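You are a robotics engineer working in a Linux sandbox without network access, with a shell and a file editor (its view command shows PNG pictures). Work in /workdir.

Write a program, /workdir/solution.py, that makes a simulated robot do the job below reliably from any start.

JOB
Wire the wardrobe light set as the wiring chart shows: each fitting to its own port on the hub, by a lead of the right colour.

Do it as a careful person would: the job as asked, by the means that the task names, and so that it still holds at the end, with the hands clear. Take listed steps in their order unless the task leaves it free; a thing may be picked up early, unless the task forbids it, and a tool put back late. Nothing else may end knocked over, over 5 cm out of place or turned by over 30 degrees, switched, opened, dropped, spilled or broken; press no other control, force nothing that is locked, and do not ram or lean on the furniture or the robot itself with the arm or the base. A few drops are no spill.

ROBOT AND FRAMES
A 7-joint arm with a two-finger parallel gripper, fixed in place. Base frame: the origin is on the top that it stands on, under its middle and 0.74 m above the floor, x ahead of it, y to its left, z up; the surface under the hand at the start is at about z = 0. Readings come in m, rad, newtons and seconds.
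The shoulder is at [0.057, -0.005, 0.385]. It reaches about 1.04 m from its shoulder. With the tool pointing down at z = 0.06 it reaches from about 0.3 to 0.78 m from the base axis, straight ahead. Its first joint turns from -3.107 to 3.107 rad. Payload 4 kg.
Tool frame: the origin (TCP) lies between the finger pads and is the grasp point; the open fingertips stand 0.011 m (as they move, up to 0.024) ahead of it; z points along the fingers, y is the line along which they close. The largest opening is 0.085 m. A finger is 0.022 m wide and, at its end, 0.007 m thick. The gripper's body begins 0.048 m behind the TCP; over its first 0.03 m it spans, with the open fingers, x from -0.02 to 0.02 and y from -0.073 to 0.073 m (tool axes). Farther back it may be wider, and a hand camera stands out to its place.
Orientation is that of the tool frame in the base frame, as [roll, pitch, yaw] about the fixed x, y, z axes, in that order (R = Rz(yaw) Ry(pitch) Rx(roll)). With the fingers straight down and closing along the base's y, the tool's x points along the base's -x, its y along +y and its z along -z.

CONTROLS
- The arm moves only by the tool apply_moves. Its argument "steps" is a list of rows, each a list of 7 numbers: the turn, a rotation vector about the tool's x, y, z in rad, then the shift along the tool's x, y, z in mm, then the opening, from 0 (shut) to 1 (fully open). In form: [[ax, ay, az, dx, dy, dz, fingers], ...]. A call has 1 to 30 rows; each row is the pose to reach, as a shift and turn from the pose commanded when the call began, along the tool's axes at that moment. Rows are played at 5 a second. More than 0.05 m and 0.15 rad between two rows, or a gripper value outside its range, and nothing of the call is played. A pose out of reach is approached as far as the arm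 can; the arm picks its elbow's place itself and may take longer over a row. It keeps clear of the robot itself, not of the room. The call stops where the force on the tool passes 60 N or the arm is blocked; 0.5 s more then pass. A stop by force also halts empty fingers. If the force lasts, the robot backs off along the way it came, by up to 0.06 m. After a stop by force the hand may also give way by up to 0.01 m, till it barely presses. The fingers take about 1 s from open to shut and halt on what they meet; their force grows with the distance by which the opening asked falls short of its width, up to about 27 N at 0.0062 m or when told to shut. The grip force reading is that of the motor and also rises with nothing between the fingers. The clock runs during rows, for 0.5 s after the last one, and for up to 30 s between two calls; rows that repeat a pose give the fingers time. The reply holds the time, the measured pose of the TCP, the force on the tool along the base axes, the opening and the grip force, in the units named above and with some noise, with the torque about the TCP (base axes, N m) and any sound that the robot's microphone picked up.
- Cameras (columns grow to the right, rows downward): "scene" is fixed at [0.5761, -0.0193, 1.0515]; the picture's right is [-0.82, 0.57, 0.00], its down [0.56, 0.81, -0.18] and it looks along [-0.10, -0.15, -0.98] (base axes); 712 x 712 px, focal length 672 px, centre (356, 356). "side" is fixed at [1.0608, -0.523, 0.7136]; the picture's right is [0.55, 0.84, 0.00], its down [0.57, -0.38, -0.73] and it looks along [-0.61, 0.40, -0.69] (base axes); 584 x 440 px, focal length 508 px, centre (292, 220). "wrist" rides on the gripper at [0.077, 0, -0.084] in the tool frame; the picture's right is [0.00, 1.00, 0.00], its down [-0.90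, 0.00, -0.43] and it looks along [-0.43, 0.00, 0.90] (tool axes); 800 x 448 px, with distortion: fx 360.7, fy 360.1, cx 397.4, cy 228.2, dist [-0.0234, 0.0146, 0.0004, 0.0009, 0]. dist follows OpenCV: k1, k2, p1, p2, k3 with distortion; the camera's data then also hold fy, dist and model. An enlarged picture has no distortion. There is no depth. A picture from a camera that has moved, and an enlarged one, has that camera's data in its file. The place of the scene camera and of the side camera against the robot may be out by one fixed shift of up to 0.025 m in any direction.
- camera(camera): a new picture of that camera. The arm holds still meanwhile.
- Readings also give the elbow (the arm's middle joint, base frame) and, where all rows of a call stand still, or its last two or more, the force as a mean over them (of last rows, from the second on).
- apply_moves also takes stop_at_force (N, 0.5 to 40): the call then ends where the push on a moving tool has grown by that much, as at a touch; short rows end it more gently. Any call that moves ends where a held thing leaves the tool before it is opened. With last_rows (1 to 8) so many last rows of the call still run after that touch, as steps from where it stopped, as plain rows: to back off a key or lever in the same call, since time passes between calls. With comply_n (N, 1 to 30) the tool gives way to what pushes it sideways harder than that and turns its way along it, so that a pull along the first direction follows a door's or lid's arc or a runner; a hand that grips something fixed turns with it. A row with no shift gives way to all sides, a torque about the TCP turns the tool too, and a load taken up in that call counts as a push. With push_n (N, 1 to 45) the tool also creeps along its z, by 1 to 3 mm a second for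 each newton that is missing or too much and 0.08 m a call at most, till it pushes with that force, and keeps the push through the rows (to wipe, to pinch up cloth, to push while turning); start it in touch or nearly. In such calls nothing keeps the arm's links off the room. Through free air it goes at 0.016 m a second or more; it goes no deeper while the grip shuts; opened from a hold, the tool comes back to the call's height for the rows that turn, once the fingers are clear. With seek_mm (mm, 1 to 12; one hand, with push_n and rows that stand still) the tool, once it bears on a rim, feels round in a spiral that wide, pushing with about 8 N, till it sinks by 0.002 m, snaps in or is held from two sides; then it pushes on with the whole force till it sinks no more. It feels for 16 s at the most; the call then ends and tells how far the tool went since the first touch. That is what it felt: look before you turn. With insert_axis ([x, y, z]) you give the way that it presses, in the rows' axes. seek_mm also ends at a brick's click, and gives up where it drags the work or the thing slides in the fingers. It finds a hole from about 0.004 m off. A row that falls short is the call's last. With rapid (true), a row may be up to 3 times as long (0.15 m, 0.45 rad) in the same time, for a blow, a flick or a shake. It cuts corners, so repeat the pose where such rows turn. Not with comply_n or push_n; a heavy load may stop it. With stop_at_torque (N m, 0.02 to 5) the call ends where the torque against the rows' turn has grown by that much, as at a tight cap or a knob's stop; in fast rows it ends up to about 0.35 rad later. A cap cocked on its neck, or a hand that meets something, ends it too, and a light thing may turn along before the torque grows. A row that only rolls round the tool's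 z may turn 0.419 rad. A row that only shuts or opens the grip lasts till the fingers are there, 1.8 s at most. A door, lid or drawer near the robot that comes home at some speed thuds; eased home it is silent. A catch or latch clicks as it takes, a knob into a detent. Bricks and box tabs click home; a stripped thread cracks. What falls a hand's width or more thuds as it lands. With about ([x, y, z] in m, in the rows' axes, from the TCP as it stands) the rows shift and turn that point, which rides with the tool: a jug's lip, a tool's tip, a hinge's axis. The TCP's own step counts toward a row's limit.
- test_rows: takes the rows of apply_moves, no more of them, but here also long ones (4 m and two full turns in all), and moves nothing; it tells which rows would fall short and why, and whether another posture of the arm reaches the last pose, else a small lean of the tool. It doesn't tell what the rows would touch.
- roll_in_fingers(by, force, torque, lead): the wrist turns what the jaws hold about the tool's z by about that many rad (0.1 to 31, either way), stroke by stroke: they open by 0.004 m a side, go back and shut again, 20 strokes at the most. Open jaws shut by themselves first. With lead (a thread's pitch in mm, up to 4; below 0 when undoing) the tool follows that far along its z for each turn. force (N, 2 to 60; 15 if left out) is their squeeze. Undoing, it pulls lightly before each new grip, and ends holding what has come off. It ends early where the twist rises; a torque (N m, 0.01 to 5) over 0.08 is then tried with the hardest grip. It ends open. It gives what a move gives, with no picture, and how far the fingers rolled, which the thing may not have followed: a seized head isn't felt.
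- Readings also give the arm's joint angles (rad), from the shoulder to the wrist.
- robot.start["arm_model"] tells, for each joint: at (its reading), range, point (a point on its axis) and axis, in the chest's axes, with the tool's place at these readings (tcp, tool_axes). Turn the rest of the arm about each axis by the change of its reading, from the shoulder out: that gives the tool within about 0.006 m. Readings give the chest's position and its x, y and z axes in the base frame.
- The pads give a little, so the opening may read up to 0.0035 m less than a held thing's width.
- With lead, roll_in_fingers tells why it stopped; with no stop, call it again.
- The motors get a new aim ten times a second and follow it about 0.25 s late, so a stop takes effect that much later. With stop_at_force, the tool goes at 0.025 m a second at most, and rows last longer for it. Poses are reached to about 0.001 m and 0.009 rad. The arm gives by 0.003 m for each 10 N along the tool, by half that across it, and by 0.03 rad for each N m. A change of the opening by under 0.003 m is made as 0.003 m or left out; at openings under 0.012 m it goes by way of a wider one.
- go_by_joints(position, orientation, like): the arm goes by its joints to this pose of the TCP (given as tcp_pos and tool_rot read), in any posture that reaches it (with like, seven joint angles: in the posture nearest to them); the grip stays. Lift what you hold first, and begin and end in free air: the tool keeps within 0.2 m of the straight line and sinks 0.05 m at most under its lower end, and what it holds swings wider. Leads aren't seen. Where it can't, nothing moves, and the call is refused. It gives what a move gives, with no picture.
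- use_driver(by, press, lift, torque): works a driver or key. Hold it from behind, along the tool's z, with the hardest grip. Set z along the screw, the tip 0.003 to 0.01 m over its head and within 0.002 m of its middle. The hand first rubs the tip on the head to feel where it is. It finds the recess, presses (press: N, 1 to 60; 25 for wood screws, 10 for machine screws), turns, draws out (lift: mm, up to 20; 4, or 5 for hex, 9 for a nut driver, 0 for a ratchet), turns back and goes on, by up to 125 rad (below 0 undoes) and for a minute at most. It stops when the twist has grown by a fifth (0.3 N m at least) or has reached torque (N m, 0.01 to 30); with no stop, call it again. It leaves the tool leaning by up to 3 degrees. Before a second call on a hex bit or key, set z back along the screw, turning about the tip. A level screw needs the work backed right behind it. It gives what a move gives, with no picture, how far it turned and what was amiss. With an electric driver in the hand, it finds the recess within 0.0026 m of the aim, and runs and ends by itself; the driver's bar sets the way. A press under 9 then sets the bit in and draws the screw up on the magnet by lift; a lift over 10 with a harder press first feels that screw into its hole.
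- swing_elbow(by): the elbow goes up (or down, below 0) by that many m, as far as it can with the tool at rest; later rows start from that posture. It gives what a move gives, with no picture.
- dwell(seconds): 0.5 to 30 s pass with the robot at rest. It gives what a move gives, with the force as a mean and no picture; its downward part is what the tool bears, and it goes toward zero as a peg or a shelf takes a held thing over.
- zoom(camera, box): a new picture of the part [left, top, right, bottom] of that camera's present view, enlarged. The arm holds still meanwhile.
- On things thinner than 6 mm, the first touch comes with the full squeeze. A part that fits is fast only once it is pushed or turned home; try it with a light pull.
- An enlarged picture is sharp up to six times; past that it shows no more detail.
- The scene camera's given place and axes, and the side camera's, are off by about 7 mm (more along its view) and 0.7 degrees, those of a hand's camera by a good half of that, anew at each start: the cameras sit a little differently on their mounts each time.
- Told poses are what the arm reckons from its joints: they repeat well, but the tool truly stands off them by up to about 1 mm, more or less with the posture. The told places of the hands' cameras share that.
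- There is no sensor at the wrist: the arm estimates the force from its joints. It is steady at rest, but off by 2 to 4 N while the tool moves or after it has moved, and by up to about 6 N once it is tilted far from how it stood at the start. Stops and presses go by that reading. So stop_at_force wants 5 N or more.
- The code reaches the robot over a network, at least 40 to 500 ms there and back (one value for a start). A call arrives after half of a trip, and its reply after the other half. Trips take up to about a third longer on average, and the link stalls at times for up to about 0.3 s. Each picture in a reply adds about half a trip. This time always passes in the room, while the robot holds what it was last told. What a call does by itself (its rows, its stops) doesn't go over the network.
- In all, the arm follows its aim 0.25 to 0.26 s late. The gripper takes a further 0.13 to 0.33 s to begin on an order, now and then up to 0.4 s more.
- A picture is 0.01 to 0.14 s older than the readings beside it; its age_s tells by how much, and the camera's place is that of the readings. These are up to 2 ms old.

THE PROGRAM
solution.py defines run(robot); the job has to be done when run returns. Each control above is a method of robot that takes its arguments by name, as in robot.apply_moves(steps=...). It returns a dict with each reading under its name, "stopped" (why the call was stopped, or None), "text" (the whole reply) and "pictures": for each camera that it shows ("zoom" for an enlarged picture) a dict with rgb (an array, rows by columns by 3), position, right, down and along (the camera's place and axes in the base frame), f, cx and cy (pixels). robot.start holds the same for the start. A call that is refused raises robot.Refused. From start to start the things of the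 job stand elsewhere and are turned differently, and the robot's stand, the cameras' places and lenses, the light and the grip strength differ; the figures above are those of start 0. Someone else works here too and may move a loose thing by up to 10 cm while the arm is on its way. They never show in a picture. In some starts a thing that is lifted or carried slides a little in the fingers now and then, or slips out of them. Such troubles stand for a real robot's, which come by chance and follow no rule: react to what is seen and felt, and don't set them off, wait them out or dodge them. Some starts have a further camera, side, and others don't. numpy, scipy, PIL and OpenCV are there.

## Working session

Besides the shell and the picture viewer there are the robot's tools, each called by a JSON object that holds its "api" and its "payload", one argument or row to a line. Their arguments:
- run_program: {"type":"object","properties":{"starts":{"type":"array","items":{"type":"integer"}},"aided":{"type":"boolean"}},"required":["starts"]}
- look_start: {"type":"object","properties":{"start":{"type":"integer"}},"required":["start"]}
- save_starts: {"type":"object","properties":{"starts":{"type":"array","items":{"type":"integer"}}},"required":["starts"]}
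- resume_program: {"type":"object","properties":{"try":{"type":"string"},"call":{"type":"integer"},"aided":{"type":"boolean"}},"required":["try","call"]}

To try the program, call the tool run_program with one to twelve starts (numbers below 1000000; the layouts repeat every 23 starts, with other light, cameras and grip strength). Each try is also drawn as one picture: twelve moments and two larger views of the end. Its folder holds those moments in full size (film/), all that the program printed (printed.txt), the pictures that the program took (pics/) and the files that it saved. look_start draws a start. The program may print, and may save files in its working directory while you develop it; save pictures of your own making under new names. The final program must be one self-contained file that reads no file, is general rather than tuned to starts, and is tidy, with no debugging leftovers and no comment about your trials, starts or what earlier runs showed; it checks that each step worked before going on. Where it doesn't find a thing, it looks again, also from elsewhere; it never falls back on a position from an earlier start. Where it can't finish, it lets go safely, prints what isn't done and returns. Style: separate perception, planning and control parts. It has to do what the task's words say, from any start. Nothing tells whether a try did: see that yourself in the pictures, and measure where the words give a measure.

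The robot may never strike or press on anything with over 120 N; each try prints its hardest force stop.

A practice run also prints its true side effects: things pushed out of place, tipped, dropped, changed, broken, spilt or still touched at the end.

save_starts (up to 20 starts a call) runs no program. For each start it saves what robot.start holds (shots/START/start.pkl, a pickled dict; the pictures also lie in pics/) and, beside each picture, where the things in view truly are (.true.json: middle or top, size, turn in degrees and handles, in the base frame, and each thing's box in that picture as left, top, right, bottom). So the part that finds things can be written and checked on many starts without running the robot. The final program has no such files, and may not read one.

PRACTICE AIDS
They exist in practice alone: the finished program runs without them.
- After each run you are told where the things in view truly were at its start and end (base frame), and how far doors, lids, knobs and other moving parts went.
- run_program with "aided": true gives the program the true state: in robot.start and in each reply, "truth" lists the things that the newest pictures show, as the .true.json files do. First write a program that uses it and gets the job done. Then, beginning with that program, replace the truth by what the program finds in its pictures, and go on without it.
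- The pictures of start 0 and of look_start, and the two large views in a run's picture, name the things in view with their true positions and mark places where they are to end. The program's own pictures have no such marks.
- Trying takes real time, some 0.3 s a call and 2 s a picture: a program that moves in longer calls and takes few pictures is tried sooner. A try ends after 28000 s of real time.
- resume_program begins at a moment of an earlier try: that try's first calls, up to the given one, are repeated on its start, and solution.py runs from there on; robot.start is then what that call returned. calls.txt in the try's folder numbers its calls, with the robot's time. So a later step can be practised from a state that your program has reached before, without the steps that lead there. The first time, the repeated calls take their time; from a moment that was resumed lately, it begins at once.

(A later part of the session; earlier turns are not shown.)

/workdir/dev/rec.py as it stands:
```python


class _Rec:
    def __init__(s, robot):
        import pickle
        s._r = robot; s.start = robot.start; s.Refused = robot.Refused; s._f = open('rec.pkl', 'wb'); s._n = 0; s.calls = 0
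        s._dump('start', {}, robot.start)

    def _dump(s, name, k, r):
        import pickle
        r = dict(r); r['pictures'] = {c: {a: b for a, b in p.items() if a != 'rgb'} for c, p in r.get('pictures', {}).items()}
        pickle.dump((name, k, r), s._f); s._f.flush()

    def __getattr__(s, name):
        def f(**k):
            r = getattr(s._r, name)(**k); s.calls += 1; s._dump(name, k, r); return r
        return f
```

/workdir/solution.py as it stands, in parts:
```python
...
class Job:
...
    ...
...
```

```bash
    x, share = max(fits, key=lambda fit: fit[1])
    return x[0] if share > 0.55 else None
''')
open('40_leads.py','w').write(s)
s=open('10_base.py').read()
s=s.replace("import itertools\nfrom dataclasses import dataclass, field, replace\n","import itertools\nimport re\nfrom collections import Counter\nfrom dataclasses import dataclass, field, replace\nfrom functools import partial\n")
open('10_base.py','w').write(s)
E
cat > 60_tasks.py <<'E'

# ----------------------------------------------------------------------------
# Planning: views, grasps and carries
# ----------------------------------------------------------------------------

class Viewpoints:
    """Many poses of the hand round a place, and what its camera would see from each."""

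    def __init__(self, paths, around, mount, lens, count=7000):
        chance = np.random.default_rng(0)
        pos = around.outer(chance.uniform([-0.55, -0.38, 0.16], [0.55, 0.15, 0.46], (count, 3)))
        rot = (turn(at_height(chance.uniform(-0.35, 0.35, (count, 2)), 0))
               @ turn(np.outer(chance.uniform(-np.pi, np.pi, count), UP)) @ hand_rot(heading(0.0)))
        offset = wrist_of(Pose(pos, rot)) - paths.chain.shoulder
        usable = ((norm(offset[:, :2]) > 0.27) & (norm(offset) < 0.7) & (np.abs(bearing(offset) + 0.4) < 2.0)
                  & (np.minimum(*paths.room.clearances(pos, rot)) > 0.05))
        self.pos, self.rot, self.paths, self.lens = pos[usable], rot[usable], paths, lens
        self.eyes, self.axes = self.pos + self.rot @ mount.pos, self.rot @ mount.rot

    def sharpness(self, views, places, normal):
        """Pixels to a millimetre for each view and place; less on a slant, zero out of sight."""
        rays = np.float32(places) - np.float32(self.eyes[views, None])
        local = rays @ np.float32(self.axes[views])
        slopes = local[..., :2] / np.maximum(local[..., 2:], 1e-3)
        shown = (np.abs(slopes) < 0.93 * self.lens.centre / self.lens.focal).all(-1) & ~behind_gripper(slopes + [0, 0.03], 0.0)
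        return shown * np.maximum(-unit(rays) @ normal, 0) ** 2 * MM * self.lens.focal[0] / norm(rays)

    def plans(self, places, normal, merit, unlike=()):
        """Plans for the views of these places with the highest merit(sharpness), and unlike earlier poses."""
        novelty = np.ones(len(self.pos))
        for pose in unlike:
            novelty = np.minimum(novelty, 0.5 * norm(turn_vector(self.rot @ pose.rot.T)) + 2 * norm(self.pos - pose.pos))
        views = np.argsort(-novelty * merit(self.sharpness(slice(None), places, normal)))[:150]
        hidden = np.any([box_between(frame.inner(self.eyes[views, None]), frame.inner(places + 0.012 * normal), box)
                         for frame, box in self.paths.room.boxes], 0)
        merits = novelty[views] * merit(self.sharpness(views, places, normal) * ~hidden)
        return [Plan([Pose(self.pos[views[k]], self.rot[views[k]])], cost=5 * (1 - merits[k] / merits.max()), choice=merits[k])
                for k in np.argsort(-merits)[:16] if merits[k] > 0]


@dataclass(eq=False)
class Hold:
    """A piece by which a lead can be taken; ahead is the length of lead from there to the wanted plug."""
    piece: Piece
    cord: Cord
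    ahead: float
    clutter: float


def plug_hold(scene, cord):
    showing = replace(cord.plug, centre=scene.table.resting_place(cord.plug.centre, BODY_RADIUS))
    return Hold(showing, cord, 0.0, clutter(scene.leads_at, cord.plug))


def cord_holds(scene, cord, toward_plug=True):
    """Holds along a cord, for fetching the plug that it was followed from or else the one at its far end."""
    holds = []
    for k in range(6, len(cord.points) - 6, 3):
        chord, length = cord.points[k - 2] - cord.points[k + 2], k * Cord.STEP - TAIL_END
        piece = Piece(cord.plug.colour, cord.points[k], unit(chord if toward_plug else -chord), False)
        if cord_likeness(scene.colour_at, piece.centre, piece.axis) > 0.2:
            holds.append(Hold(replace(piece, centre=scene.table.resting_place(piece.centre, CORD_RADIUS)), cord,
                              length if toward_plug else LEAD_LENGTH - length, clutter(scene.leads_at, piece)))
    return holds


def grasp_pose(piece, pitch):
    """The fingers astride a piece, their tips just above what it lies on; a plug's front stays free."""
    setback, spare = (3 * MM + 9 * MM * max(pitch, 0), 0.8 * MM) if piece.is_plug else (0.0, -0.5 * MM)
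    under = piece.radius - spare - FINGER_HALF * abs(np.sin(pitch))
    rot = hand_rot(piece.axis, pitch)
    return Pose(piece.at(-setback) + under * hand_rot(piece.axis)[:, 2] - FINGERTIP * rot[:, 2], rot)


def in_tool(piece, tool):
    return replace(piece, centre=tool.inner(piece.centre), axis=piece.axis @ tool.rot)


def pitch_of(held):
    return np.arctan2(-held.axis[2], -held.axis[0])


def holding_at(held, centre, forward, roll=0.0):
    """The tool's pose that puts a held piece at a place, pointing forward."""
    rot = hand_rot(forward, pitch_of(held), roll)
    return Pose(centre - rot @ held.centre, rot)


class Carries:
    """Plans how leads are taken up, carried to the ports and laid down."""

    STAND_OFF, OVER_KIT, HANGING = 15 * MM, 0.125, 0.46

    def __init__(self, paths, kit):
        self.paths, self.kit, self.inward = paths, kit, kit.rot[:, 1]

    def mouth(self, port):
        return self.kit.outer(PORTS[port])

    def seat(self, mouth, held, roll):
        return holding_at(held, mouth - SEATED * self.inward, self.inward, roll)

    def rolls(self, port, held):
        """The least rolls of the hand about a held plug with which it can work at a port."""
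        def workable(roll):
            seat = self.seat(self.mouth(port), held, roll)
            aim = norm(wrist_of(seat.shifted(0.025 * self.inward)) - self.paths.chain.shoulder)
            return (self.paths.NEAREST < aim < self.paths.FARTHEST
                    and self.paths.possible(seat, seat.shifted(-0.028 * self.inward)))

        return list(itertools.islice(filter(workable, sorted(np.linspace(-0.48, 0.48, 13), key=abs)), 2))

    def descent(self, port, held, roll):
        """The pose over a port, the way down to just before it, and the way on into it."""
        seat = self.seat(self.mouth(port), held, roll)
        before = seat.shifted(-self.STAND_OFF * self.inward)
        over = self.paths.within_reach(before.shifted(0.06 * UP - 0.01 * self.inward))
        return over, self.paths.sweep(over, before), [seat]

    def close_views(self, grasp):
        """Two poses from which the hand's camera looks straight down at a grasp, and from one side."""
        aside = 0.055 * np.sign((self.paths.chain.shoulder + 0.45 * level(grasp.pos - self.paths.chain.shoulder) - grasp.pos)
                                @ grasp.rot[:, 1])
        return [self.paths.within_reach(Pose(grasp.outer(offset), grasp.rot))
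                for offset in ([-0.05, 0, -0.115], [-0.015, aside, -0.115])]

    def taking(self, grasp):
        first, second = self.close_views(grasp)
        return first, self.paths.route(first, second, Pose(grasp.outer([0, 0, -0.05]), grasp.rot), grasp)

    def awkwardness(self, places):
        """The cost of having to take a plug up from each place."""
        radius = norm((places - self.paths.chain.shoulder)[..., :2])
        return (6 * ramp(radius, 0.32, 0.2) ** 2 + 6 * ramp(radius, 0.6, 0.76) ** 2
                + 6 * ramp(box_distance(at_height(places, 0.08), STAND_BOXES[0]), 0.09, 0.02) ** 2)

    def landings(self, room, port, next_port):
        """Costs and places before a port over which to let a lead's hanging plug down."""
        mouth, side = at_height(self.mouth(port), 0), np.sign(PORTS[next_port, 0] - PORTS[port, 0])
        angles, runs = lattice(np.linspace(-1.5, 1.5, 31), [0.2, 0.24, 0.28]).reshape(-1, 2).T
        aways = heading(bearing(-self.inward) + angles)
        spots = mouth + (runs + np.array([0.03, 0.07, 0.11])[:, None])[..., None] * aways
        by_stand = box_distance(at_height(np.linspace(mouth, spots[1], 8), 0.08), STAND_BOXES[0]).min(0)
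        costs = (10 * ramp(room(spots).min(0), 0.07, -0.02) ** 2 + self.awkwardness(spots[1])
                 + 4 * ramp(by_stand, 0.04, -0.02) ** 2 + 0.5 * np.abs(angles - 0.4 * side) + 5 * np.abs(runs - 0.24))
        chosen = []
        for _ in range(3):
            k = costs.argmin()
            chosen.append((costs[k], mouth + runs[k] * aways[k]))
            costs[np.abs(angles - angles[k]) < 0.35] = np.inf
        return chosen

    def hoists(self, start, over):
        """Ways to lift a lead clear of the table and to swing it over to a pose."""
        lifted = self.paths.raised(start, over.pos[2])
        rise = self.paths.route(start, self.paths.raised(start, min(start.pos[2] + 0.1, over.pos[2])), lifted)
        return [rise + self.paths.sweep(lifted, over, spin, gentle=True) for spin in (np.pi, -np.pi)]

    def loose_carries(self, start, held, port, landings):
        """Plans that hang a lead from its plug and lay it out toward a port, so that the other plug lies free."""
        plans = []
        for roll, (cost, landing) in itertools.product(self.rolls(port, held), landings):
            over_port, down, onward = self.descent(port, held, roll)
            forward = level(self.mouth(port) - landing)
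            over, touch = (self.paths.within_reach(holding_at(held, at_height(landing, z), forward))
                           for z in (self.HANGING, LEAD_LENGTH - 0.055))
            laying = self.paths.route(over, touch, over_port) + down
            plans += [Plan(hoist + laying, onward, cost + 3 * abs(roll), (roll, at_height(touch.pos, 0) - 0.07 * forward))
                      for hoist in self.hoists(start, over)]
        return plans

    def tethered_carries(self, start, held, port, anchor):
        """Plans that bring the free plug of a lead, seated in the anchor port, round to another port."""
        forward, side = level(start.rot @ held.axis), np.sign(PORTS[port, 0] - PORTS[anchor, 0])
        offset = at_height(start.outer(held.centre) - self.mouth(anchor), 0)
        slack = at_height(self.mouth(anchor) + min(norm(offset), 0.25) * unit(offset), self.OVER_KIT)
        lifted = self.paths.within_reach(holding_at(held, slack, forward))
        facing = self.paths.within_reach(holding_at(held, self.kit.outer([PORTS[port, 0], -0.08, self.OVER_KIT]), self.inward))
        rise = self.paths.route(start, self.paths.within_reach(start.shifted(0.06 * UP - 0.01 * unit(offset))), lifted)
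        bent = wrapped(bearing(forward) - bearing(-self.inward))
        plans = []
        for roll, way in itertools.product(self.rolls(port, held), (side, -side)):
            over_port, down, onward = self.descent(port, held, roll)
            path = rise + self.paths.sweep(lifted, facing, way * np.pi - bent) + self.paths.sweep(facing, over_port) + down
            plans.append(Plan(path, onward, 3 * abs(roll) + 20 * abs(PORTS[port, 0] - PORTS[anchor, 0]) * (way != side), (roll, None)))
        return plans

    def parkings(self, start, held, ahead, scene, room, anchor=None):
        """Plans that lay a held lead down so that the plug ahead comes to lie free and within easy reach."""
        chance, count = np.random.default_rng(0), 3000
        if anchor is None:
            ends = self.kit.outer(chance.uniform([-0.6, -0.4, 0], [0.6, 0.2, 0], (count, 3)))
            ways, hang = heading(chance.uniform(-np.pi, np.pi, count)), max(ahead, LEAD_LENGTH - ahead)
            forwards = np.cross(UP, ways) * chance.choice([-1, 1], (count, 1))
        else:
            forwards = heading(bearing(-self.inward) + chance.uniform(-1.5, 1.5, count))
            ends = at_height(self.mouth(anchor), 0) + chance.uniform(0.07, 0.32, (count, 1)) * forwards
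            ways, hang = -forwards, ahead
        touches = ends - 0.65 * max(hang - 0.06, 0) * ways
        spots = ends - 0.65 * max(ahead - 0.06, 0) * ways + min(ahead, 0.06) * forwards
        costs = (10 * ramp(room(spots), 0.07, -0.02) ** 2 + self.awkwardness(spots) + self.awkwardness(ends)
                 + 3 * ramp(room(ends), 0.02, 0.0) + norm(touches - start.pos))
        if anchor is None:
            trail = np.linspace(ends, touches - 0.08 * ways, 6)
            costs += (8 * ramp(scene.edge_distance(trail).min(0), 0.1, 0.02) + self.awkwardness(touches)
                      + 5 * ramp(self.paths.room.distance(at_height(trail, 0.06)).min(0), 0.14, 0.02) ** 2)
        else:
            costs += 100 * np.maximum(np.hypot(norm(touches - self.mouth(anchor)), hang) - (LEAD_LENGTH - ahead - 0.02), 0)
        plans = []
        for k in np.argsort(costs)[:8]:
            over, touch, low, end = (self.paths.within_reach(holding_at(held, at_height(place, z), forwards[k])) for place, z in (
                (touches[k], max(hang + 0.065 * (anchor is None), self.OVER_KIT)), (touches[k], max(hang - 0.055, 0.06)),
                (ends[k], 0.05), (ends[k], held.radius + 4 * MM)))
            plans += [Plan(hoist + self.paths.route(over, touch, low, end), cost=costs[k], choice=spots[k])
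                      for hoist in self.hoists(start, over)]
        return plans

    def fetches(self, hold, carries, pitches):
        """Plans to look at a hold from which taking it and one of carries(grasp, held) are possible."""
        plans = []
        for pitch in pitches:
            grasp = grasp_pose(hold.piece, pitch)
            if self.paths.possible(grasp, Pose(grasp.outer([0, 0, -0.05]), grasp.rot)):
                view, taking = self.taking(grasp)
                plans += [Plan([view], taking + carry.path + carry.onward, carry.cost + 4 * abs(pitch), pitch)
                          for carry in carries(grasp, in_tool(hold.piece, grasp))]
            if len({plan.choice for plan in plans}) == 2:
                break
        return plans

E
cat > 70_control.py <<'E'

# ----------------------------------------------------------------------------
# Control: the arm and the hand's camera
# ----------------------------------------------------------------------------

class Arm:
    """Sends motions to the robot and keeps its last readings."""

    def __init__(self, robot):
        self.robot, self.heard = robot, Counter()
        self.paths = Paths(Chain(robot.start))
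        self.read(robot.start)
        self.aim, self.opening = self.pose, min(self.gap, WIDEST_GAP)

    def read(self, reply):
        self.pose = Pose(np.array(reply["tcp_pos"]), Rotation.from_euler("xyz", reply["tool_rot"]).as_matrix())
        self.joints, self.force, self.gap = np.array(reply["joint angles"]), np.array(reply["wrist_force"]), reply["finger_gap"]

    def call(self, control, **arguments):
        try:
            reply = getattr(self.robot, control)(**arguments)
        except self.robot.Refused as refusal:
            raise Setback(f"{control} was refused: {refusal}") from None
        self.heard.update(re.findall(r"\w+", " ".join(re.findall(r"heard: (.*)", reply["text"]))))
        if "tcp_pos" in reply:
            self.read(reply)
        return reply

    def follow(self, poses, pressing=False, **stops):
        """Aim at the poses in turn; returns why the arm stopped early, if it did."""
        for part in np.array_split(np.array(poses), -(-len(poses) // 22)):
            rows = [[*turn_vector(self.aim.rot.T @ pose.rot), *self.aim.inner(pose.pos) / MM, self.opening / WIDEST_GAP]
                    for pose in part]
            stopped = self.call("apply_moves", steps=np.round(rows, 5).tolist(), **stops)["stopped"]
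            self.aim = part[-1] if pressing and not stopped else self.pose
            if stopped:
                return stopped
        return None

    def move(self, poses):
        """Go through poses in free air and come to rest at the last."""
        if poses:
            stopped = self.follow(poses + poses[-1:])
            if stopped or norm(self.pose.pos - poses[-1].pos) > 0.008 or self.pose.angle_to(poses[-1]) > 0.05:
                raise Setback(f"the hand did not arrive ({stopped or 'out of reach'})")

    def settle(self, pose):
        """Go straight to a near pose, as exactly as the arm can."""
        for _ in range(4):
            if norm(self.pose.pos - pose.pos) < 0.35 * MM and self.pose.angle_to(pose) < 0.01:
                break
            self.move(line(self.pose, pose, 0.02))

    def set_gap(self, gap):
        if gap != self.opening:
            self.opening = gap
            self.follow([self.aim], pressing=True)

    def rise(self, height):
        self.move(self.paths.sweep(self.pose, self.paths.raised(self.pose, height)))

    def carry_out(self, plans):
        """Follow the best of the plans, which begin where the hand is."""
        plan = self.paths.best(self.joints, plans)
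        if plan is None:
            raise Setback("the arm has no way on from here")
        self.move(plan.path)
        return plan

    def approach(self, plans, cost_limit=np.inf):
        """Bring the empty hand along the best of the plans, in another posture if need be; None where none is possible."""
        direct = self.paths.direct_approach(self.pose, self.joints, plans)
        direct = direct if direct and direct.cost < cost_limit else None
        if direct is None or direct.cost > min(plan.cost + len(plan.onward) / 40 for plan in plans) + 3:
            for plan, posture in self.paths.changeovers(self.joints, plans):
                if plan.cost < (direct.cost if direct else cost_limit) and self.change_posture(plan.path[0], posture):
                    self.move(plan.path)
                    return plan
            direct = direct and self.paths.direct_approach(self.pose, self.joints, plans)
        if direct:
            self.move(direct.path)
        return direct

    def change_posture(self, pose, posture):
        try:
            self.rise(self.paths.HIGH - 0.01)
        except Setback:
            if self.pose.pos[2] < 0.2:
                raise
        try:
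            self.call("go_by_joints", position=pose.pos.tolist(), like=posture.tolist(),
                      orientation=Rotation.from_matrix(pose.rot).as_euler("xyz").tolist())
        except Setback:
            return False
        self.aim = self.pose
        if np.abs(self.joints - posture).max() > 0.3 or norm(self.pose.pos - pose.pos) > 0.01:
            raise Setback("the arm did not take up the posture")
        return True


class Eye:
    """The hand's camera."""

    def __init__(self, arm, start):
        self.arm, self.error = arm, np.zeros(6)
        self.lens = Picture(start["pictures"]["wrist"])
        self.mount = Pose(arm.pose.inner(self.lens.told.pos), arm.pose.rot.T @ self.lens.told.rot)
        self.size = np.array(self.lens.rgb.shape[1::-1])

    def whole(self):
        return Picture(self.arm.call("camera", camera="wrist")["pictures"]["wrist"], self.arm.gap).remount(self.error)

    def part(self, middle, share):
        """An enlarged picture of a share of the view's width, round a pixel."""
        half = share * self.size / 2
        middle = np.clip(middle, half, self.size - half)
        reply = self.arm.call("zoom", camera="wrist", box=[int(round(x)) for x in (*middle - half, *middle + half)])
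        return Picture(reply["pictures"]["zoom"], self.arm.gap).remount(self.error)

    def halves(self):
        return [self.part([side, 0], 0.6) for side in (0, self.size[0])]

    def close_up(self, place, radius):
        self.lens.told = Pose(self.arm.pose.outer(self.mount.pos), self.arm.pose.rot @ self.mount.rot)
        self.lens.remount(self.error)
        return self.part(self.lens.project(place), np.clip(2 * radius / self.lens.pixel_size(place) / self.size[1], 0.17, 1))

E
cat > 80_skills.py <<'E'

# ----------------------------------------------------------------------------
# Control: looking round
# ----------------------------------------------------------------------------

class Scout:
    """Carries the hand's camera about to find the kit, to read the chart and to survey the table."""

    SHARP = 0.4

    def __init__(self, arm, eye):
        self.arm, self.eye = arm, eye
        self.kit = self.chart = self.views = None

    def know(self, kit, chart):
        self.kit, self.chart = kit, chart
        self.arm.paths.room = Room(kit, chart)
        self.views = Viewpoints(self.arm.paths, kit, self.eye.mount, self.eye.lens)

    def go_to_view(self, places, normal, merit, unlike=(), least=0.0):
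        plans = self.views.plans(places, normal, merit, unlike)
        return self.arm.approach([plan for plan in plans if plan.choice > least]) is not None

    def overviews(self):
        """Pictures in which the kit may show: first the fixed camera's, then the hand's from high up."""
        yield Picture(self.arm.call("camera", camera="scene")["pictures"]["scene"])
        for angle in (0.0, -0.8, 0.8, -1.5, 1.4):
            place = at_height(self.arm.paths.chain.shoulder + 0.42 * heading(angle), Paths.HIGH)
            if self.arm.approach([Plan([Pose(place, hand_rot(heading(angle + spin)))]) for spin in (-1, 1)]):
                yield Picture(self.arm.call("camera", camera="scene")["pictures"]["scene"])
                yield self.eye.whole()

    def find_kit(self):
        for picture in self.overviews():
            kit, score = locate_kit([picture])
            if score > 0.45 and self.measure_kit(kit):
                return
        raise Setback("the kit was not found")

    def measure_kit(self, kit):
        """Look at the ports from several sides to learn exactly where the kit is and how the camera sits."""
        self.know(kit, None)
        sightings, poses = [], []
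        while len(sightings) < 5 and len(poses) < 3 + 2 * len(sightings):
            enough = 0.6 if sightings else 0.25
            if not self.go_to_view(kit.outer(PORTS), -kit.rot[:, 1], lambda sharp: np.minimum(sharp, enough).sum(1), poses):
                return False
            poses.append(self.arm.pose)
            picture = self.eye.whole()
            guess = kit if sightings else locate_kit([picture], kit)[0]
            ports, pixels = port_sightings(picture, guess, 12 * MM)
            if len(ports) >= 6:
                found, error, misfit = calibrate(sightings + [(picture, ports, pixels)], guess)
                if misfit < 0.4:
                    kit, self.eye.error = found, error
                    sightings.append((picture, ports, pixels))
        self.know(kit, None)
        return len(sightings) == 5

    def read_wiring(self):
        """The chart's wires, once two pictures agree on them."""
        corners = at_height(lattice([-0.2, 0, 0.2], [0.09, 0.26]).reshape(-1, 2), 0)
        picture = Picture(self.arm.call("camera", camera="scene")["pictures"]["scene"])
        chart, readings, poses = chart_frame(self.kit), [], []
        for _ in range(8):
            found, score = locate_chart(picture, self.kit)
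            wires = read_chart(picture, found)
            chart = found if wires or score > 0.6 else chart
            if wires in readings:
                self.know(self.kit, chart)
                return wires
            readings += [wires] if wires else []
            self.go_to_view(chart.outer(corners), chart.rot[:, 2], lambda sharp: np.minimum(sharp, 0.7).mean(1) ** 3, poses)
            poses.append(self.arm.pose)
            picture = self.eye.whole()
        raise Setback("the chart could not be read")

    def table_places(self, low, high):
        """Places of the table, in a part of the kit's frame, where nothing stands."""
        places = self.kit.outer(at_height(lattice(*(np.arange(*span, 0.04) for span in zip(low, high))).reshape(-1, 2), 0))
        return places[self.arm.paths.room.distance(places + 0.02 * UP) > 0.01]

    def survey(self, table, places, unlike=()):
        """Add views to the map until it shows the places sharply, as far as they can be seen; returns the poses."""
        zoom, wanted, poses = 1 / 0.6, np.ones(len(places)), []

        def shown():
            return table.sample(places, table.quality) / zoom

        def gain(sharp):
            return np.maximum(np.minimum(sharp, self.SHARP) - shown(), 0) @ wanted / self.SHARP / len(places)

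        while len(poses) < 6 and self.go_to_view(places, UP, gain, list(unlike) + poses, 0.02 * bool(table.cameras)):
            poses.append(self.arm.pose)
            for picture in self.eye.halves():
                table.add(picture, self.arm.paths.room.screens)
        if not table.cameras:
            raise Setback("the table could not be seen")
        return poses


# ----------------------------------------------------------------------------
# Control: handling leads
# ----------------------------------------------------------------------------

class Fitter:
    """Takes leads up, puts their plugs into ports and presses them home."""

    def __init__(self, arm, eye, carries):
        self.arm, self.eye, self.carries = arm, eye, carries
        self.kit, self.inward = carries.kit, carries.inward
        self.held = None

    def take(self, hold, pitch, fussy):
        """From the first close view of a hold: measure the piece and shut the fingers on it."""
        arm, paths = self.arm, self.arm.paths
        pictures = [self.eye.close_up(hold.piece.centre, 0.045)]
        arm.move(paths.sweep(arm.pose, self.carries.close_views(grasp_pose(hold.piece, pitch))[1]))
        pictures.append(self.eye.close_up(hold.piece.centre, 0.045))
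        piece, beside = measure_piece(pictures, hold.piece) or (None, 0)
        if piece is None:
            raise Setback("the lead is not where it was seen")
        if fussy and beside > hold.clutter + 0.08:
            raise Setback("something lies where the fingers would go")
        grasp = grasp_pose(piece, pitch)
        high, hover = (Pose(grasp.outer([0, 0, -back]), grasp.rot) for back in (0.05, 0.015))
        arm.opening = PLUG_GAP if piece.is_plug else CORD_GAP
        arm.carry_out([Plan(paths.route(arm.pose, high, hover), [grasp])])
        arm.settle(hover)
        arm.follow(line(hover, grasp, 0.005), stop_at_force=10)
        if (grasp.pos - arm.pose.pos) @ grasp.rot[:, 2] > 2.2 * MM:
            raise Setback("the fingers met something on the way down")
        arm.set_gap(0.0)
        if not 2 * piece.radius - 1.5 * MM < arm.gap < 2 * piece.radius + MM:
            raise Setback(f"the fingers shut to {arm.gap / MM:.1f} mm")
        held = in_tool(piece, arm.pose)
        self.held = replace(held, centre=held.centre * [1, 0, 1], axis=unit(held.axis * [1, 0, 1]))
        if norm(self.kit.outer(PORTS) - piece.at(PIN_TIP)).min() < 0.012:
            arm.move(line(arm.pose, arm.pose.shifted(-0.014 * self.inward), 0.004))

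    def release(self):
        """Open the fingers a little and draw them off along their length."""
        self.arm.set_gap(PLUG_GAP)
        self.held = None
        self.arm.follow(line(self.arm.pose, Pose(self.arm.pose.outer([0, 0, -0.03]), self.arm.pose.rot), 0.015))

    def line_up(self, port, roll):
        """Before a port: measure the held plug and the hole, and bring them into line; returns the hole's place."""
        for _ in range(4):
            picture = self.eye.close_up(self.arm.pose.outer(self.held.at(0.006)), 0.034)
            held = measure_held_plug(picture, self.arm.pose, self.held)
            if held is None:
                raise Setback("the plug has shifted in the fingers")
            self.held, mouth = held, self.carries.mouth(port)
            hole = find_port(picture, self.kit, port, 3.5 * MM)
            if hole is not None:
                ray = unit(hole - picture.camera.pos)
                mouth = hole + ((mouth - hole) @ ray) * ray
            seat = self.carries.seat(mouth, held, roll)
            before = seat.shifted(-Carries.STAND_OFF * self.inward)
            if self.arm.paths.best(self.arm.joints, [Plan(line(self.arm.pose, seat.shifted(-CATCH * self.inward)))]) is None:
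                raise Setback("the plug sits too badly in the fingers")
            if norm(before.pos - self.arm.pose.pos) < 4 * MM:
                return mouth
            self.arm.settle(before)
        raise Setback("the plug could not be lined up")

    def loaded(self, pose, mouth, force):
        """The aim at which the tool, held up at a pose, pushes into a port with a force."""
        shift, swing = self.arm.paths.chain.give(self.arm.joints, force * self.inward, np.cross(mouth - pose.pos, force * self.inward))
        return Pose(pose.pos + shift, turn(swing) @ pose.rot)

    def wiggle(self, pose, mouth, radius, forces):
        """Push toward a pose while circling twice, so that the pin slips off the hole's rim."""
        shares = np.linspace(0, 1, 17)[1:]
        circle = heading(4 * np.pi * shares)[:, [0, 2, 1]] @ self.kit.rot.T
        offsets = radius * np.minimum(1, 4 * np.minimum(shares, 1 - shares))[:, None] * circle
        aims = [self.loaded(pose.shifted(offset), mouth, force) for offset, force in zip(offsets, np.linspace(*forces, 16))]
        return self.arm.follow(line(self.arm.aim, aims[0], 0.003) + aims[1:], pressing=True)

    def press(self, mouth, forces, travel):
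        """Push straight in, ever harder, till the plug snaps home or the fingers have gone too far."""
        arm, start, trim, snaps = self.arm, self.arm.pose, np.zeros(3), self.arm.heard["snap"]
        for force in forces:
            gone = (arm.pose.pos - start.pos) @ self.inward
            if arm.heard["snap"] > snaps or gone > travel:
                break
            on_line = start.shifted(gone * self.inward)
            trim += 0.8 * (on_line.pos - arm.pose.pos)
            if arm.follow(line(arm.aim, self.loaded(on_line.shifted(trim), mouth, force), 0.002), pressing=True):
                break
        arm.follow(line(arm.aim, arm.pose, 0.008))

    def insert(self, port, roll):
        """Put the held plug into a port and push; returns the hole's place."""
        arm = self.arm
        for radius in MM * np.array([1.3, 2.0, 2.8]):
            mouth = self.line_up(port, roll)
            caught = self.carries.seat(mouth, self.held, roll).shifted(-CATCH * self.inward)
            arm.settle(caught.shifted(-7 * MM * self.inward))
            stopped = self.wiggle(caught, mouth, radius, (1, 8))
            if not stopped and (caught.pos - arm.pose.pos) @ self.inward < 1.2 * MM:
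                self.press(mouth, (13, 17, 21, 25, 29), CATCH + 1.5 * MM)
                self.release()
                return mouth
            arm.move(line(arm.aim, caught.shifted((CATCH - Carries.STAND_OFF) * self.inward), 0.005))
        raise Setback("the pin did not go into the port")

    def press_by_tail(self, mouth, roll, pitch, gap):
        """Take a plug that stands out of its seat by the tail and push on its shoulder, where the fingers cannot slide."""
        arm = self.arm
        rot = hand_rot(self.inward, pitch, roll)
        against = Pose(mouth - (SEATED + gap + BODY_HALF + FINGER_HALF / np.cos(pitch)) * self.inward
                       - (FINGERTIP - 8 * MM) * rot[:, 2], rot)
        behind = against.shifted(-2 * MM * self.inward)
        hover = Pose(behind.outer([0, 0, -0.02]), rot)
        arm.carry_out([Plan(line(arm.pose, hover), [behind, against])])
        arm.settle(hover)
        if arm.follow(line(hover, behind, 0.005), stop_at_force=10):
            raise Setback("the fingers met something beside the plug")
        arm.set_gap(0.0)
        if not self.wiggle(against.shifted((gap - CATCH) * self.inward), mouth, MM, (2, 10)):
            self.press(mouth, (15, 19, 23, 27, 31, 35), CATCH + 5 * MM)
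        self.release()

    def secure(self, mouth, colour, roll, pitch):
        """With the hand over a port: see whether its plug is home, and press it home if not."""
        for attempt in range(4):
            gap = seat_gap(self.eye.close_up(mouth - SEATED * self.inward, 0.03), self.kit, mouth, colour)
            if gap is None or gap < CATCH / 2 or attempt == 3:
                return gap is not None and gap < CATCH / 2
            self.press_by_tail(mouth, roll, pitch, gap)

E
cat > 90_job.py <<'E'

# ----------------------------------------------------------------------------
# The job
# ----------------------------------------------------------------------------

class Job:
    """Wires one plug after another, looking at the table afresh before each."""

    PATIENCE = 14
    PLUG_PITCHES = (0.0, 0.12, -0.12, 0.24, -0.24, 0.34, -0.34)
    CORD_PITCHES = (0.0, 0.25, -0.25, 0.5, -0.5, 0.75, -0.75)

    def __init__(self, arm, eye, scout, wires):
        self.arm, self.eye, self.scout, self.kit = arm, eye, scout, scout.kit
        self.carries = Carries(arm.paths, self.kit)
        self.fitter = Fitter(arm, eye, self.carries)
        # The middle fittings' cords arch over the hub's ports, so they come last.
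        self.wires = sorted(wires, key=lambda wire: -abs(PORTS[wire.fitting, 0]))
        self.seated, self.steps, self.failures = {}, Counter(), []
        self.scene = self.hold = self.anchor = self.expected = None
        self.fruitless_views = []

    def open_ports(self, wire):
        return [port for port in (wire.hub, wire.fitting) if port not in self.seated]

    def unfinished(self):
        return [wire for wire in self.wires if self.open_ports(wire)]

    def work(self):
        while wires := [wire for wire in self.unfinished() if self.steps[wire] < self.PATIENCE]:
            wire = min(wires, key=lambda wire: (len(self.open_ports(wire)), self.steps[wire] // 5))
            self.steps[wire] += 1
            try:
                self.advance(wire)
            except Setback as setback:
                print(f"{wire}: {setback}")
                self.recover()

    def look(self, wire):
        """Survey the table, more widely while no lead for the wire shows; returns the holds on such leads."""
        usual, wide = self.scout.table_places([-0.58, -0.34], [0.6, 0.22]), self.scout.table_places([-0.7, -0.5], [0.71, 0.33])
        areas = [usual, wide]
        if self.anchor is not None:
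            mouth = self.carries.mouth(self.anchor)
            areas = [wide[norm(wide - mouth) < LEAD_LENGTH + 0.04]]
            if self.expected is not None:
                areas.insert(0, wide[norm(wide[:, None] - np.linspace(mouth, self.expected, 9)).min(1) < 0.09])
        table, earlier, poses = TableMap(self.kit), self.scene, []
        for places in areas:
            poses += self.scout.survey(table, places, self.fruitless_views)
            self.scene = Scene(table, wire.colour, [port for port, colour in self.seated.items() if colour == wire.colour])
            holds = loose_holds(self.scene) if self.anchor is None else free_end_holds(self.scene, earlier, self.anchor, self.expected)
            if any(hold.piece.is_plug for hold in holds):
                self.fruitless_views = []
                return holds
        self.fruitless_views += poses
        return holds

    def failures_near(self, hold):
        return sum(norm(place - hold.piece.centre) < 0.015 for place in self.failures)

    def reluctance(self, hold):
        """The cost of a hold: clear plugs near the hub come first, cords and holds that have failed last."""
        by_cord = 0 if hold.piece.is_plug else 3 + 0.2 * self.carries.awkwardness(hold.piece.centre) + 8 * abs(
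            hold.ahead - (LEAD_LENGTH / 2 if self.anchor is None else 0))
        return 40 * hold.clutter + norm(hold.piece.centre - self.kit.pos) + 2 * self.failures_near(hold) + by_cord

    def advance(self, wire):
        """Seat the wire's next plug, or else move a lead so that its plug can be taken."""
        port, *later = self.open_ports(wire)
        self.anchor, self.hold = None if later else wire.hub + wire.fitting - port, None
        for hold in sorted(self.look(wire), key=self.reluctance):
            room = self.scene.room_without(hold.cord)
            if not hold.piece.is_plug:
                carries = partial(self.carries.parkings, ahead=hold.ahead, scene=self.scene, room=room, anchor=self.anchor)
            elif later:
                carries = partial(self.carries.loose_carries, port=port, landings=self.carries.landings(room, port, later[0]))
            else:
                carries = partial(self.carries.tethered_carries, port=port, anchor=self.anchor)
            fetch = self.arm.approach(self.carries.fetches(hold, carries, self.PLUG_PITCHES if hold.piece.is_plug else self.CORD_PITCHES))
            if fetch:
                break
        else:
            raise Setback("no lead for it can be reached")
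        self.hold = hold
        self.fitter.take(hold, fetch.choice, fussy=not self.failures_near(hold))
        self.expected = None
        carry = self.arm.carry_out(carries(self.arm.pose, self.fitter.held))
        if not hold.piece.is_plug:
            self.expected = carry.choice
            self.fitter.release()
            return
        roll, self.expected = carry.choice
        mouth = self.fitter.insert(port, roll)
        if not self.fitter.secure(mouth, wire.colour, roll, fetch.choice):
            raise Setback(f"the plug is not home in {PORT_NAMES[port]}")
        self.seated[port] = wire.colour

    def recover(self):
        """After a setback: lay down what is still held, open the fingers and lift the hand."""
        if self.hold:
            self.failures.append(self.hold.piece.centre)
        for step in (self.lay_down, self.fitter.release, partial(self.arm.rise, 0.2)):
            try:
                step()
            except Setback as setback:
                print(f"while letting go: {setback}")

    def lay_down(self):
        if self.fitter.held and self.arm.gap > 2 * MM:
            self.expected = self.arm.carry_out(self.carries.parkings(
                self.arm.pose, self.fitter.held, self.hold.ahead, self.scene, self.scene.room_without(self.hold.cord), self.anchor)).choice


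def run(robot):
    arm = Arm(robot)
    eye = Eye(arm, robot.start)
    scout = Scout(arm, eye)
    try:
        arm.rise(Paths.HIGH)
        arm.set_gap(PLUG_GAP)
        scout.find_kit()
        job = Job(arm, eye, scout, scout.read_wiring())
    except Setback as setback:
        print(f"Not done: nothing is wired, as {setback}.")
        return
    job.work()
    arm.rise(0.25)
    for wire in job.unfinished():
        print(f"Not done: {wire}.")
    if not job.unfinished():
        print("Done: every fitting is wired to its port.")
E
python - <<'E'
s=open('60_tasks.py').read()
s=s.replace('''def grasp_pose(''','''def loose_holds(scene):
    """The holds on leads that are in no port."""
    in_ports = [cord.plug for cord in scene.seated.values()]
    return [hold for cord in scene.loose if cord.far_plug not in in_ports and len(cord.points) > 8
            for hold in [plug_hold(scene, cord)] + cord_holds(scene, cord)]


def free_end_holds(scene, earlier, anchor, expected):
    """The holds on the free end of the lead in the anchor port."""
    seated = scene.seated[anchor]

    def evidence(cord):
        traced = (cord.far_plug is seated.plug) + (seated.far_plug is cord.plug)
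        elsewhere = cord.far_plug not in (None, seated.plug)
        arrived = mean_cover(earlier.leads_at, cord.plug.centre, cord.plug.axis, [-9, 0, 9], [-3, 0, 3]) < 0.6
        as_laid = expected is not None and norm(cord.plug.centre - expected) < 0.1
        return 2 * traced - 2 * elsewhere + arrived + as_laid

    cord = max((cord for cord in scene.loose if norm(cord.plug.centre - seated.plug.centre) < LEAD_LENGTH + 0.03),
               key=evidence, default=None)
    holds = cord_holds(scene, seated, toward_plug=False)
    if cord and evidence(cord) >= 2:
        holds = [plug_hold(scene, cord)] + cord_holds(scene, cord)
    return [hold for hold in holds if 0 <= hold.ahead < 0.17]


def grasp_pose(''')
open('60_tasks.py','w').write(s)
s=open('50_paths.py').read()
s=s.replace('''        if chart is not None:
            self.boxes.append((chart, np.array([[-CHART_HALF_WIDTH - 0.01, 0, -0.16],
                                                [CHART_HALF_WIDTH + 0.01, CHART_LENGTH + 0.01, 0.008]])))
        self.screens = list(self.boxes)
        if kit is not None:
''','''        self.screens = list(self.boxes)
        if kit is not None:
            half = CHART_HALF_WIDTH + (0.01 if chart else 0.15)
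            self.screens.append((chart or chart_frame(kit), np.array([[-half, 0, -0.16], [half, CHART_LENGTH + 0.01, 0.008]])))
''').replace("self.boxes += [(kit, PLATE_BOX)","self.boxes = self.screens + [(kit, PLATE_BOX)")
open('50_paths.py','w').write(s)
E
cd ..; cat > tail.py <<'E'


# ---- dev only ----
def _instrument(robot):
    import sys, time, pickle, traceback
    log = open('log.txt', 'w', buffering=1); t0 = time.time(); G = globals(); np.set_printoptions(precision=4, suppress=True, linewidth=200)
    dump = open('dump.pkl', 'wb')
    def say(*a): print(f'[{robot.calls} {time.time()-t0:.0f}s]', *a, file=log)
    def keep(name, **k): pickle.dump((name, robot.calls, k), dump); dump.flush()
    def P(p): return None if p is None else (p.colour, p.centre, p.axis, p.is_plug)
    def wrap(owner, name, after):
        f = owner[name] if isinstance(owner, dict) else getattr(owner, name)
        def g(*a, **k):
            try: r = f(*a, **k)
            except Setback as e: say(name, 'SETBACK', e); raise
            try: after(r, *a, **k)
            except Exception: say(traceback.format_exc())
            return r
        owner.__setitem__(name, g) if isinstance(owner, dict) else setattr(owner, name, g)
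    def scene(r, s, table, colour, ports):
        im = np.uint8(np.clip(table.layers @ np.array([[255, 40, 40], [60, 90, 255], [255, 255, 255], [20, 70, 30]]) + 35 * (table.quality > 0)[..., None], 0, 255) * (0.5 + 0.5 * s.top[..., None]))
        for i, c in enumerate(s.loose + list(s.seated.values())):
            cv2.polylines(im, [np.int32(table.cells(c.points)) + (2 if i % 2 else -2)], False, (255, 255, 0) if c.far_plug else (255, 0, 255), 1)
            a, b = np.int32(table.cells(c.plug.at(np.array([0, .04])))); cv2.arrowedLine(im, tuple(map(int, a)), tuple(map(int, b)), (0, 255, 255), 2)
        cv2.imwrite(f'map_{robot.calls:04d}.jpg', im[::-1, :, ::-1])
        keep('scene', colour=colour, ports=ports, n=len(table.cameras))
        say('scene', colour, 'views', len(table.cameras) // 2, [(np.int32(1000 * table.kit.inner(c.plug.centre)[:2]).tolist(), len(c.points) * 4, c.far_plug is not None) for c in s.loose + list(s.seated.values())])
    wrap(Scene, '__init__', scene)
    wrap(G, 'calibrate', lambda r, s, k: (say('calib', len(s), len(s[-1][1]), r[0].pos, r[1] * 1000, '%.2f' % r[2]), keep('calib', kit=(r[0].pos, r[0].rot), error=r[1])))
    wrap(G, 'locate_kit', lambda r, *a: say('kit', r[0].pos, '%.2f' % r[1]))
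    wrap(G, 'locate_chart', lambda r, p, k: (say('chart', k.inner(r[0].pos), '%.2f' % r[1]), keep('chart', chart=(r[0].pos, r[0].rot))))
    wrap(G, 'read_chart', lambda r, *a: say('read', r and ' '.join(f'{w.hub}{w.colour[0]}' for w in r)))
    wrap(G, 'measure_piece', lambda r, p, e: (keep('piece', expected=P(e), got=r and P(r[0])), say('piece', e.colour, e.is_plug, r and ('%s moved %s axis %s clutter %.2f' % (r[0].centre, np.round((r[0].centre - e.centre) * 1000, 1), r[0].axis, r[1])))))
    wrap(G, 'measure_held_plug', lambda r, p, t, h: (keep('held', tool=(t.pos, t.rot), held=P(h), got=P(r)), say('held', np.round(h.centre * 1000, 1), '%.3f' % pitch_of(h), '->', r and '%s %.3f' % (np.round(r.centre * 1000, 1), pitch_of(r)))))
    wrap(G, 'seat_gap', lambda r, p, k, m, c: (keep('gap', mouth=m, colour=c, got=r), say('gap', r if r is None else '%.1f' % (r * 1000))))
    wrap(Fitter, 'line_up', lambda r, s, port, roll: say('line_up', PORT_NAMES[port], 'roll %.2f' % roll, 'hole', np.round((s.kit.inner(r) - PORTS[port]) * 1000, 1)))
    wrap(Fitter, 'take', lambda r, s, h, pitch, **k: say('took', 'pitch', pitch, 'gap', s.arm.gap, np.round(s.held.centre * 1000, 1), 'z', s.arm.pose.pos[2], s.arm.force))
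    wrap(Fitter, 'wiggle', lambda r, s, pose, *a: say('wiggle', r, np.round((s.arm.pose.pos - pose.pos) @ s.kit.rot * 1000, 1), 'F', np.round(s.arm.force @ s.kit.rot, 1)))
    press = Fitter.press
    def pressed(s, *a, **k):
        p0 = s.arm.pose; f = Arm.follow; out = []
        def follow(arm, *b, **c):
            r = f(arm, *b, **c); out.append('%s F%s s%d%s' % (np.round((arm.pose.pos - p0.pos) @ s.kit.rot * 1000, 1).tolist(), np.int32(np.round(arm.force @ s.kit.rot)).tolist(), arm.heard['snap'], ' ' + r if r else '')); return r
        Arm.follow = follow
        try: return press(s, *a, **k)
        finally: Arm.follow = f; say('press', s.arm.gap, ' | '.join(out))
    Fitter.press = pressed
    wrap(Arm, 'change_posture', lambda r, s, p, q: say('posture', r, np.round(q, 2)))
    wrap(Job, 'advance', lambda r, s, w: say('ADVANCED', w, sorted(s.seated), dict(s.arm.heard)))
    return say


_run = run


def run(robot):
    import traceback
    robot = _Rec(robot); say = _instrument(robot)
    try: _run(robot)
    except Exception: say(traceback.format_exc()); print(traceback.format_exc()[-900:])
    say('END')
E
cat > build.sh <<'E'
#!/bin/bash
# build.sh [final]
cd /workdir/dev
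if [ "$1" = final ]; then cat src/*.py > ../solution.py; else cat src/*.py rec.py tail.py $2 > ../solution.py; fi
python -c "import ast;ast.parse(open('/workdir/solution.py').read())" && wc -l ../solution.py
E
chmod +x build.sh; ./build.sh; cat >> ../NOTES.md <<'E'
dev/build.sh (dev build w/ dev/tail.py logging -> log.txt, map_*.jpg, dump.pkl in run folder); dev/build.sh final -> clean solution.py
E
```

```text
1900 ../solution.py
```

```bash
cd /workdir/dev; wc -l src/* tail.py; cat > stage1.py <<'E'


def _work(self):
    for colour in ('white',):
        self.anchor = None
        self.look([w for w in self.wires if w.colour == colour][0])
Job.work = _work
E
./build.sh stage1.py; python -m pyflakes ../solution.py 2>&1 | head
```

```text
  165 src/10_base.py
   77 src/20_picture.py
  202 src/30_kit.py
  401 src/40_leads.py
  229 src/50_paths.py
  256 src/60_tasks.py
  127 src/70_control.py
  233 src/80_skills.py
  132 src/90_job.py
   61 tail.py
 1883 total
1900 ../solution.py
python3.13: No module named pyflakes
```

{"api": "run_program", "payload": {
  "starts": [0,1,3]
}}

```text
start 0: the program ran to its end; ended at 68 s after 22 calls; force stops 0; side effects: none; picture: runs/012_start0/film.png
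truly, at the start (base frame, m): blue lead middle [0.738, -0.147, 0.003]; blue plug middle [0.771, -0.255, 0.006], turned -175.0 degrees; blue plug middle [0.707, -0.258, 0.006], turned 171.0 degrees; white lead middle [0.701, -0.24, 0.002]; white plug middle [0.755, -0.337, 0.006], turned -164.0 degrees; white plug middle [0.713, -0.35, 0.006], turned -164.0 degrees; red lead middle [0.507, -0.139, 0.002]; red plug middle [0.581, -0.223, 0.006], turned -150.0 degrees; red plug middle [0.543, -0.245, 0.006], turned -150.0 degrees; white lead middle [0.254, -0.148, 0.002]; white plug middle [0.246, -0.259, 0.006], turned 165.0 degrees; white plug middle [0.203, -0.247, 0.006], turned 165.0 degrees; blue lead middle [0.154, -0.228, 0.002]; blue plug middle [0.182, -0.336, 0.006], turned -177.0 degrees; blue plug middle [0.138, -0.339, 0.006], turned -177.0 degrees; white lead middle [-0.026, -0.2, 0.002]
truly, at the end (base frame, m): blue lead middle [0.738, -0.147, 0.003]; blue plug middle [0.771, -0.255, 0.006], turned -175.0 degrees; blue plug middle [0.707, -0.258, 0.006], turned 171.0 degrees; white lead middle [0.701, -0.24, 0.002]; white plug middle [0.755, -0.337, 0.006], turned -164.0 degrees; white plug middle [0.713, -0.35, 0.006], turned -164.0 degrees; red lead middle [0.507, -0.139, 0.002]; red plug middle [0.581, -0.223, 0.006], turned -150.0 degrees; red plug middle [0.543, -0.245, 0.006], turned -150.0 degrees; white lead middle [0.254, -0.148, 0.002]; white plug middle [0.246, -0.259, 0.006], turned 165.0 degrees; white plug middle [0.203, -0.247, 0.006], turned 165.0 degrees; blue lead middle [0.154, -0.228, 0.002]; blue plug middle [0.182, -0.336, 0.006], turned -177.0 degrees; blue plug middle [0.138, -0.339, 0.006], turned -177.0 degrees; white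 lead middle [-0.026, -0.2, 0.002]
Not done: nothing is wired, as the chart could not be read.

start 1: the program ran to its end; ended at 72 s after 23 calls; force stops 0; side effects: none; picture: runs/012_start1/film.png
truly, at the start (base frame, m): blue lead middle [0.236, -0.128, 0.002]; blue plug middle [0.15, -0.058, 0.006], turned 39.0 degrees; blue plug middle [0.184, -0.03, 0.006], turned 39.0 degrees; white lead middle [0.403, -0.101, 0.002]; white plug middle [0.296, -0.07, 0.006], turned 63.0 degrees; white plug middle [0.317, -0.031, 0.006], turned 63.0 degrees; red lead middle [0.492, -0.04, 0.002]; red plug middle [0.4, 0.022, 0.006], turned 44.0 degrees; red plug middle [0.431, 0.053, 0.006], turned 44.0 degrees; white lead middle [0.68, 0.161, 0.002]; white plug middle [0.594, 0.231, 0.006], turned 39.0 degrees; white plug middle [0.628, 0.259, 0.006], turned 39.0 degrees; blue lead middle [0.702, 0.254, 0.002]; blue plug middle [0.646, 0.35, 0.006], turned 19.0 degrees; blue plug middle [0.688, 0.364, 0.006], turned 19.0 degrees; white lead middle [0.616, 0.44, 0.002]
truly, at the end (base frame, m): blue lead middle [0.236, -0.128, 0.002]; blue plug middle [0.15, -0.058, 0.006], turned 39.0 degrees; blue plug middle [0.184, -0.03, 0.006], turned 39.0 degrees; white lead middle [0.403, -0.101, 0.002]; white plug middle [0.296, -0.07, 0.006], turned 63.0 degrees; white plug middle [0.317, -0.031, 0.006], turned 63.0 degrees; red lead middle [0.492, -0.04, 0.002]; red plug middle [0.4, 0.022, 0.006], turned 44.0 degrees; red plug middle [0.431, 0.053, 0.006], turned 44.0 degrees; white lead middle [0.68, 0.161, 0.002]; white plug middle [0.594, 0.231, 0.006], turned 39.0 degrees; white plug middle [0.628, 0.259, 0.006], turned 39.0 degrees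; blue lead middle [0.702, 0.254, 0.002]; blue plug middle [0.646, 0.35, 0.006], turned 19.0 degrees; blue plug middle [0.688, 0.364, 0.006], turned 19.0 degrees; white lead middle [0.616, 0.44, 0.002]
Not done: nothing is wired, as the chart could not be read.

start 3: the program ran to its end; ended at 113 s after 34 calls; force stops 0; side effects: none; picture: runs/012_start3/film.png
truly, at the start (base frame, m): blue lead middle [0.348, 0.243, 0.002]; blue plug middle [0.437, 0.175, 0.006], turned -116.0 degrees; white lead middle [0.434, 0.128, 0.002]; white plug middle [0.509, 0.042, 0.006], turned -169.0 degrees; white plug middle [0.466, 0.034, 0.006], turned -169.0 degrees; red lead middle [0.253, 0.046, 0.002]; red plug middle [0.364, 0.042, 0.006], turned -103.0 degrees; red plug middle [0.354, -0.001, 0.006], turned -103.0 degrees; white lead middle [0.003, -0.193, 0.002]; white plug middle [0.109, -0.226, 0.006], turned -119.0 degrees; white plug middle [0.088, -0.265, 0.006], turned -119.0 degrees; blue lead middle [-0.022, -0.321, 0.002]; blue plug middle [0.089, -0.329, 0.006], turned -106.0 degrees; blue plug middle [0.077, -0.372, 0.006], turned -106.0 degrees; white lead middle [-0.123, -0.425, 0.002]; white plug middle [-0.012, -0.422, 0.006], turned -100.0 degrees
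truly, at the end (base frame, m): blue lead middle [0.348, 0.243, 0.002]; blue plug middle [0.456, 0.215, 0.006], turned -116.0 degrees; blue plug middle [0.437, 0.175, 0.006], turned -116.0 degrees; white lead middle [0.434, 0.128, 0.002]; white plug middle [0.509, 0.042, 0.006], turned -169.0 degrees; white plug middle [0.466, 0.034, 0.006], turned -169.0 degrees; red lead middle [0.253, 0.046, 0.002]; red plug middle [0.364, 0.042, 0.006], turned -103.0 degrees; red plug middle [0.354, -0.001, 0.006], turned -103.0 degrees; white lead middle [0.003, -0.193, 0.002]; white plug middle [0.109, -0.226, 0.006], turned -119.0 degrees; white plug middle [0.088, -0.265, 0.006], turned -119.0 degrees; blue lead middle [-0.022, -0.321, 0.002]; blue plug middle [0.089, -0.329, 0.006], turned -106.0 degrees; blue plug middle [0.077, -0.372, 0.006], turned -106.0 degrees; white lead middle [-0.123, -0.425, 0.002]
Not done: nothing is wired, as the chart could not be read.
```

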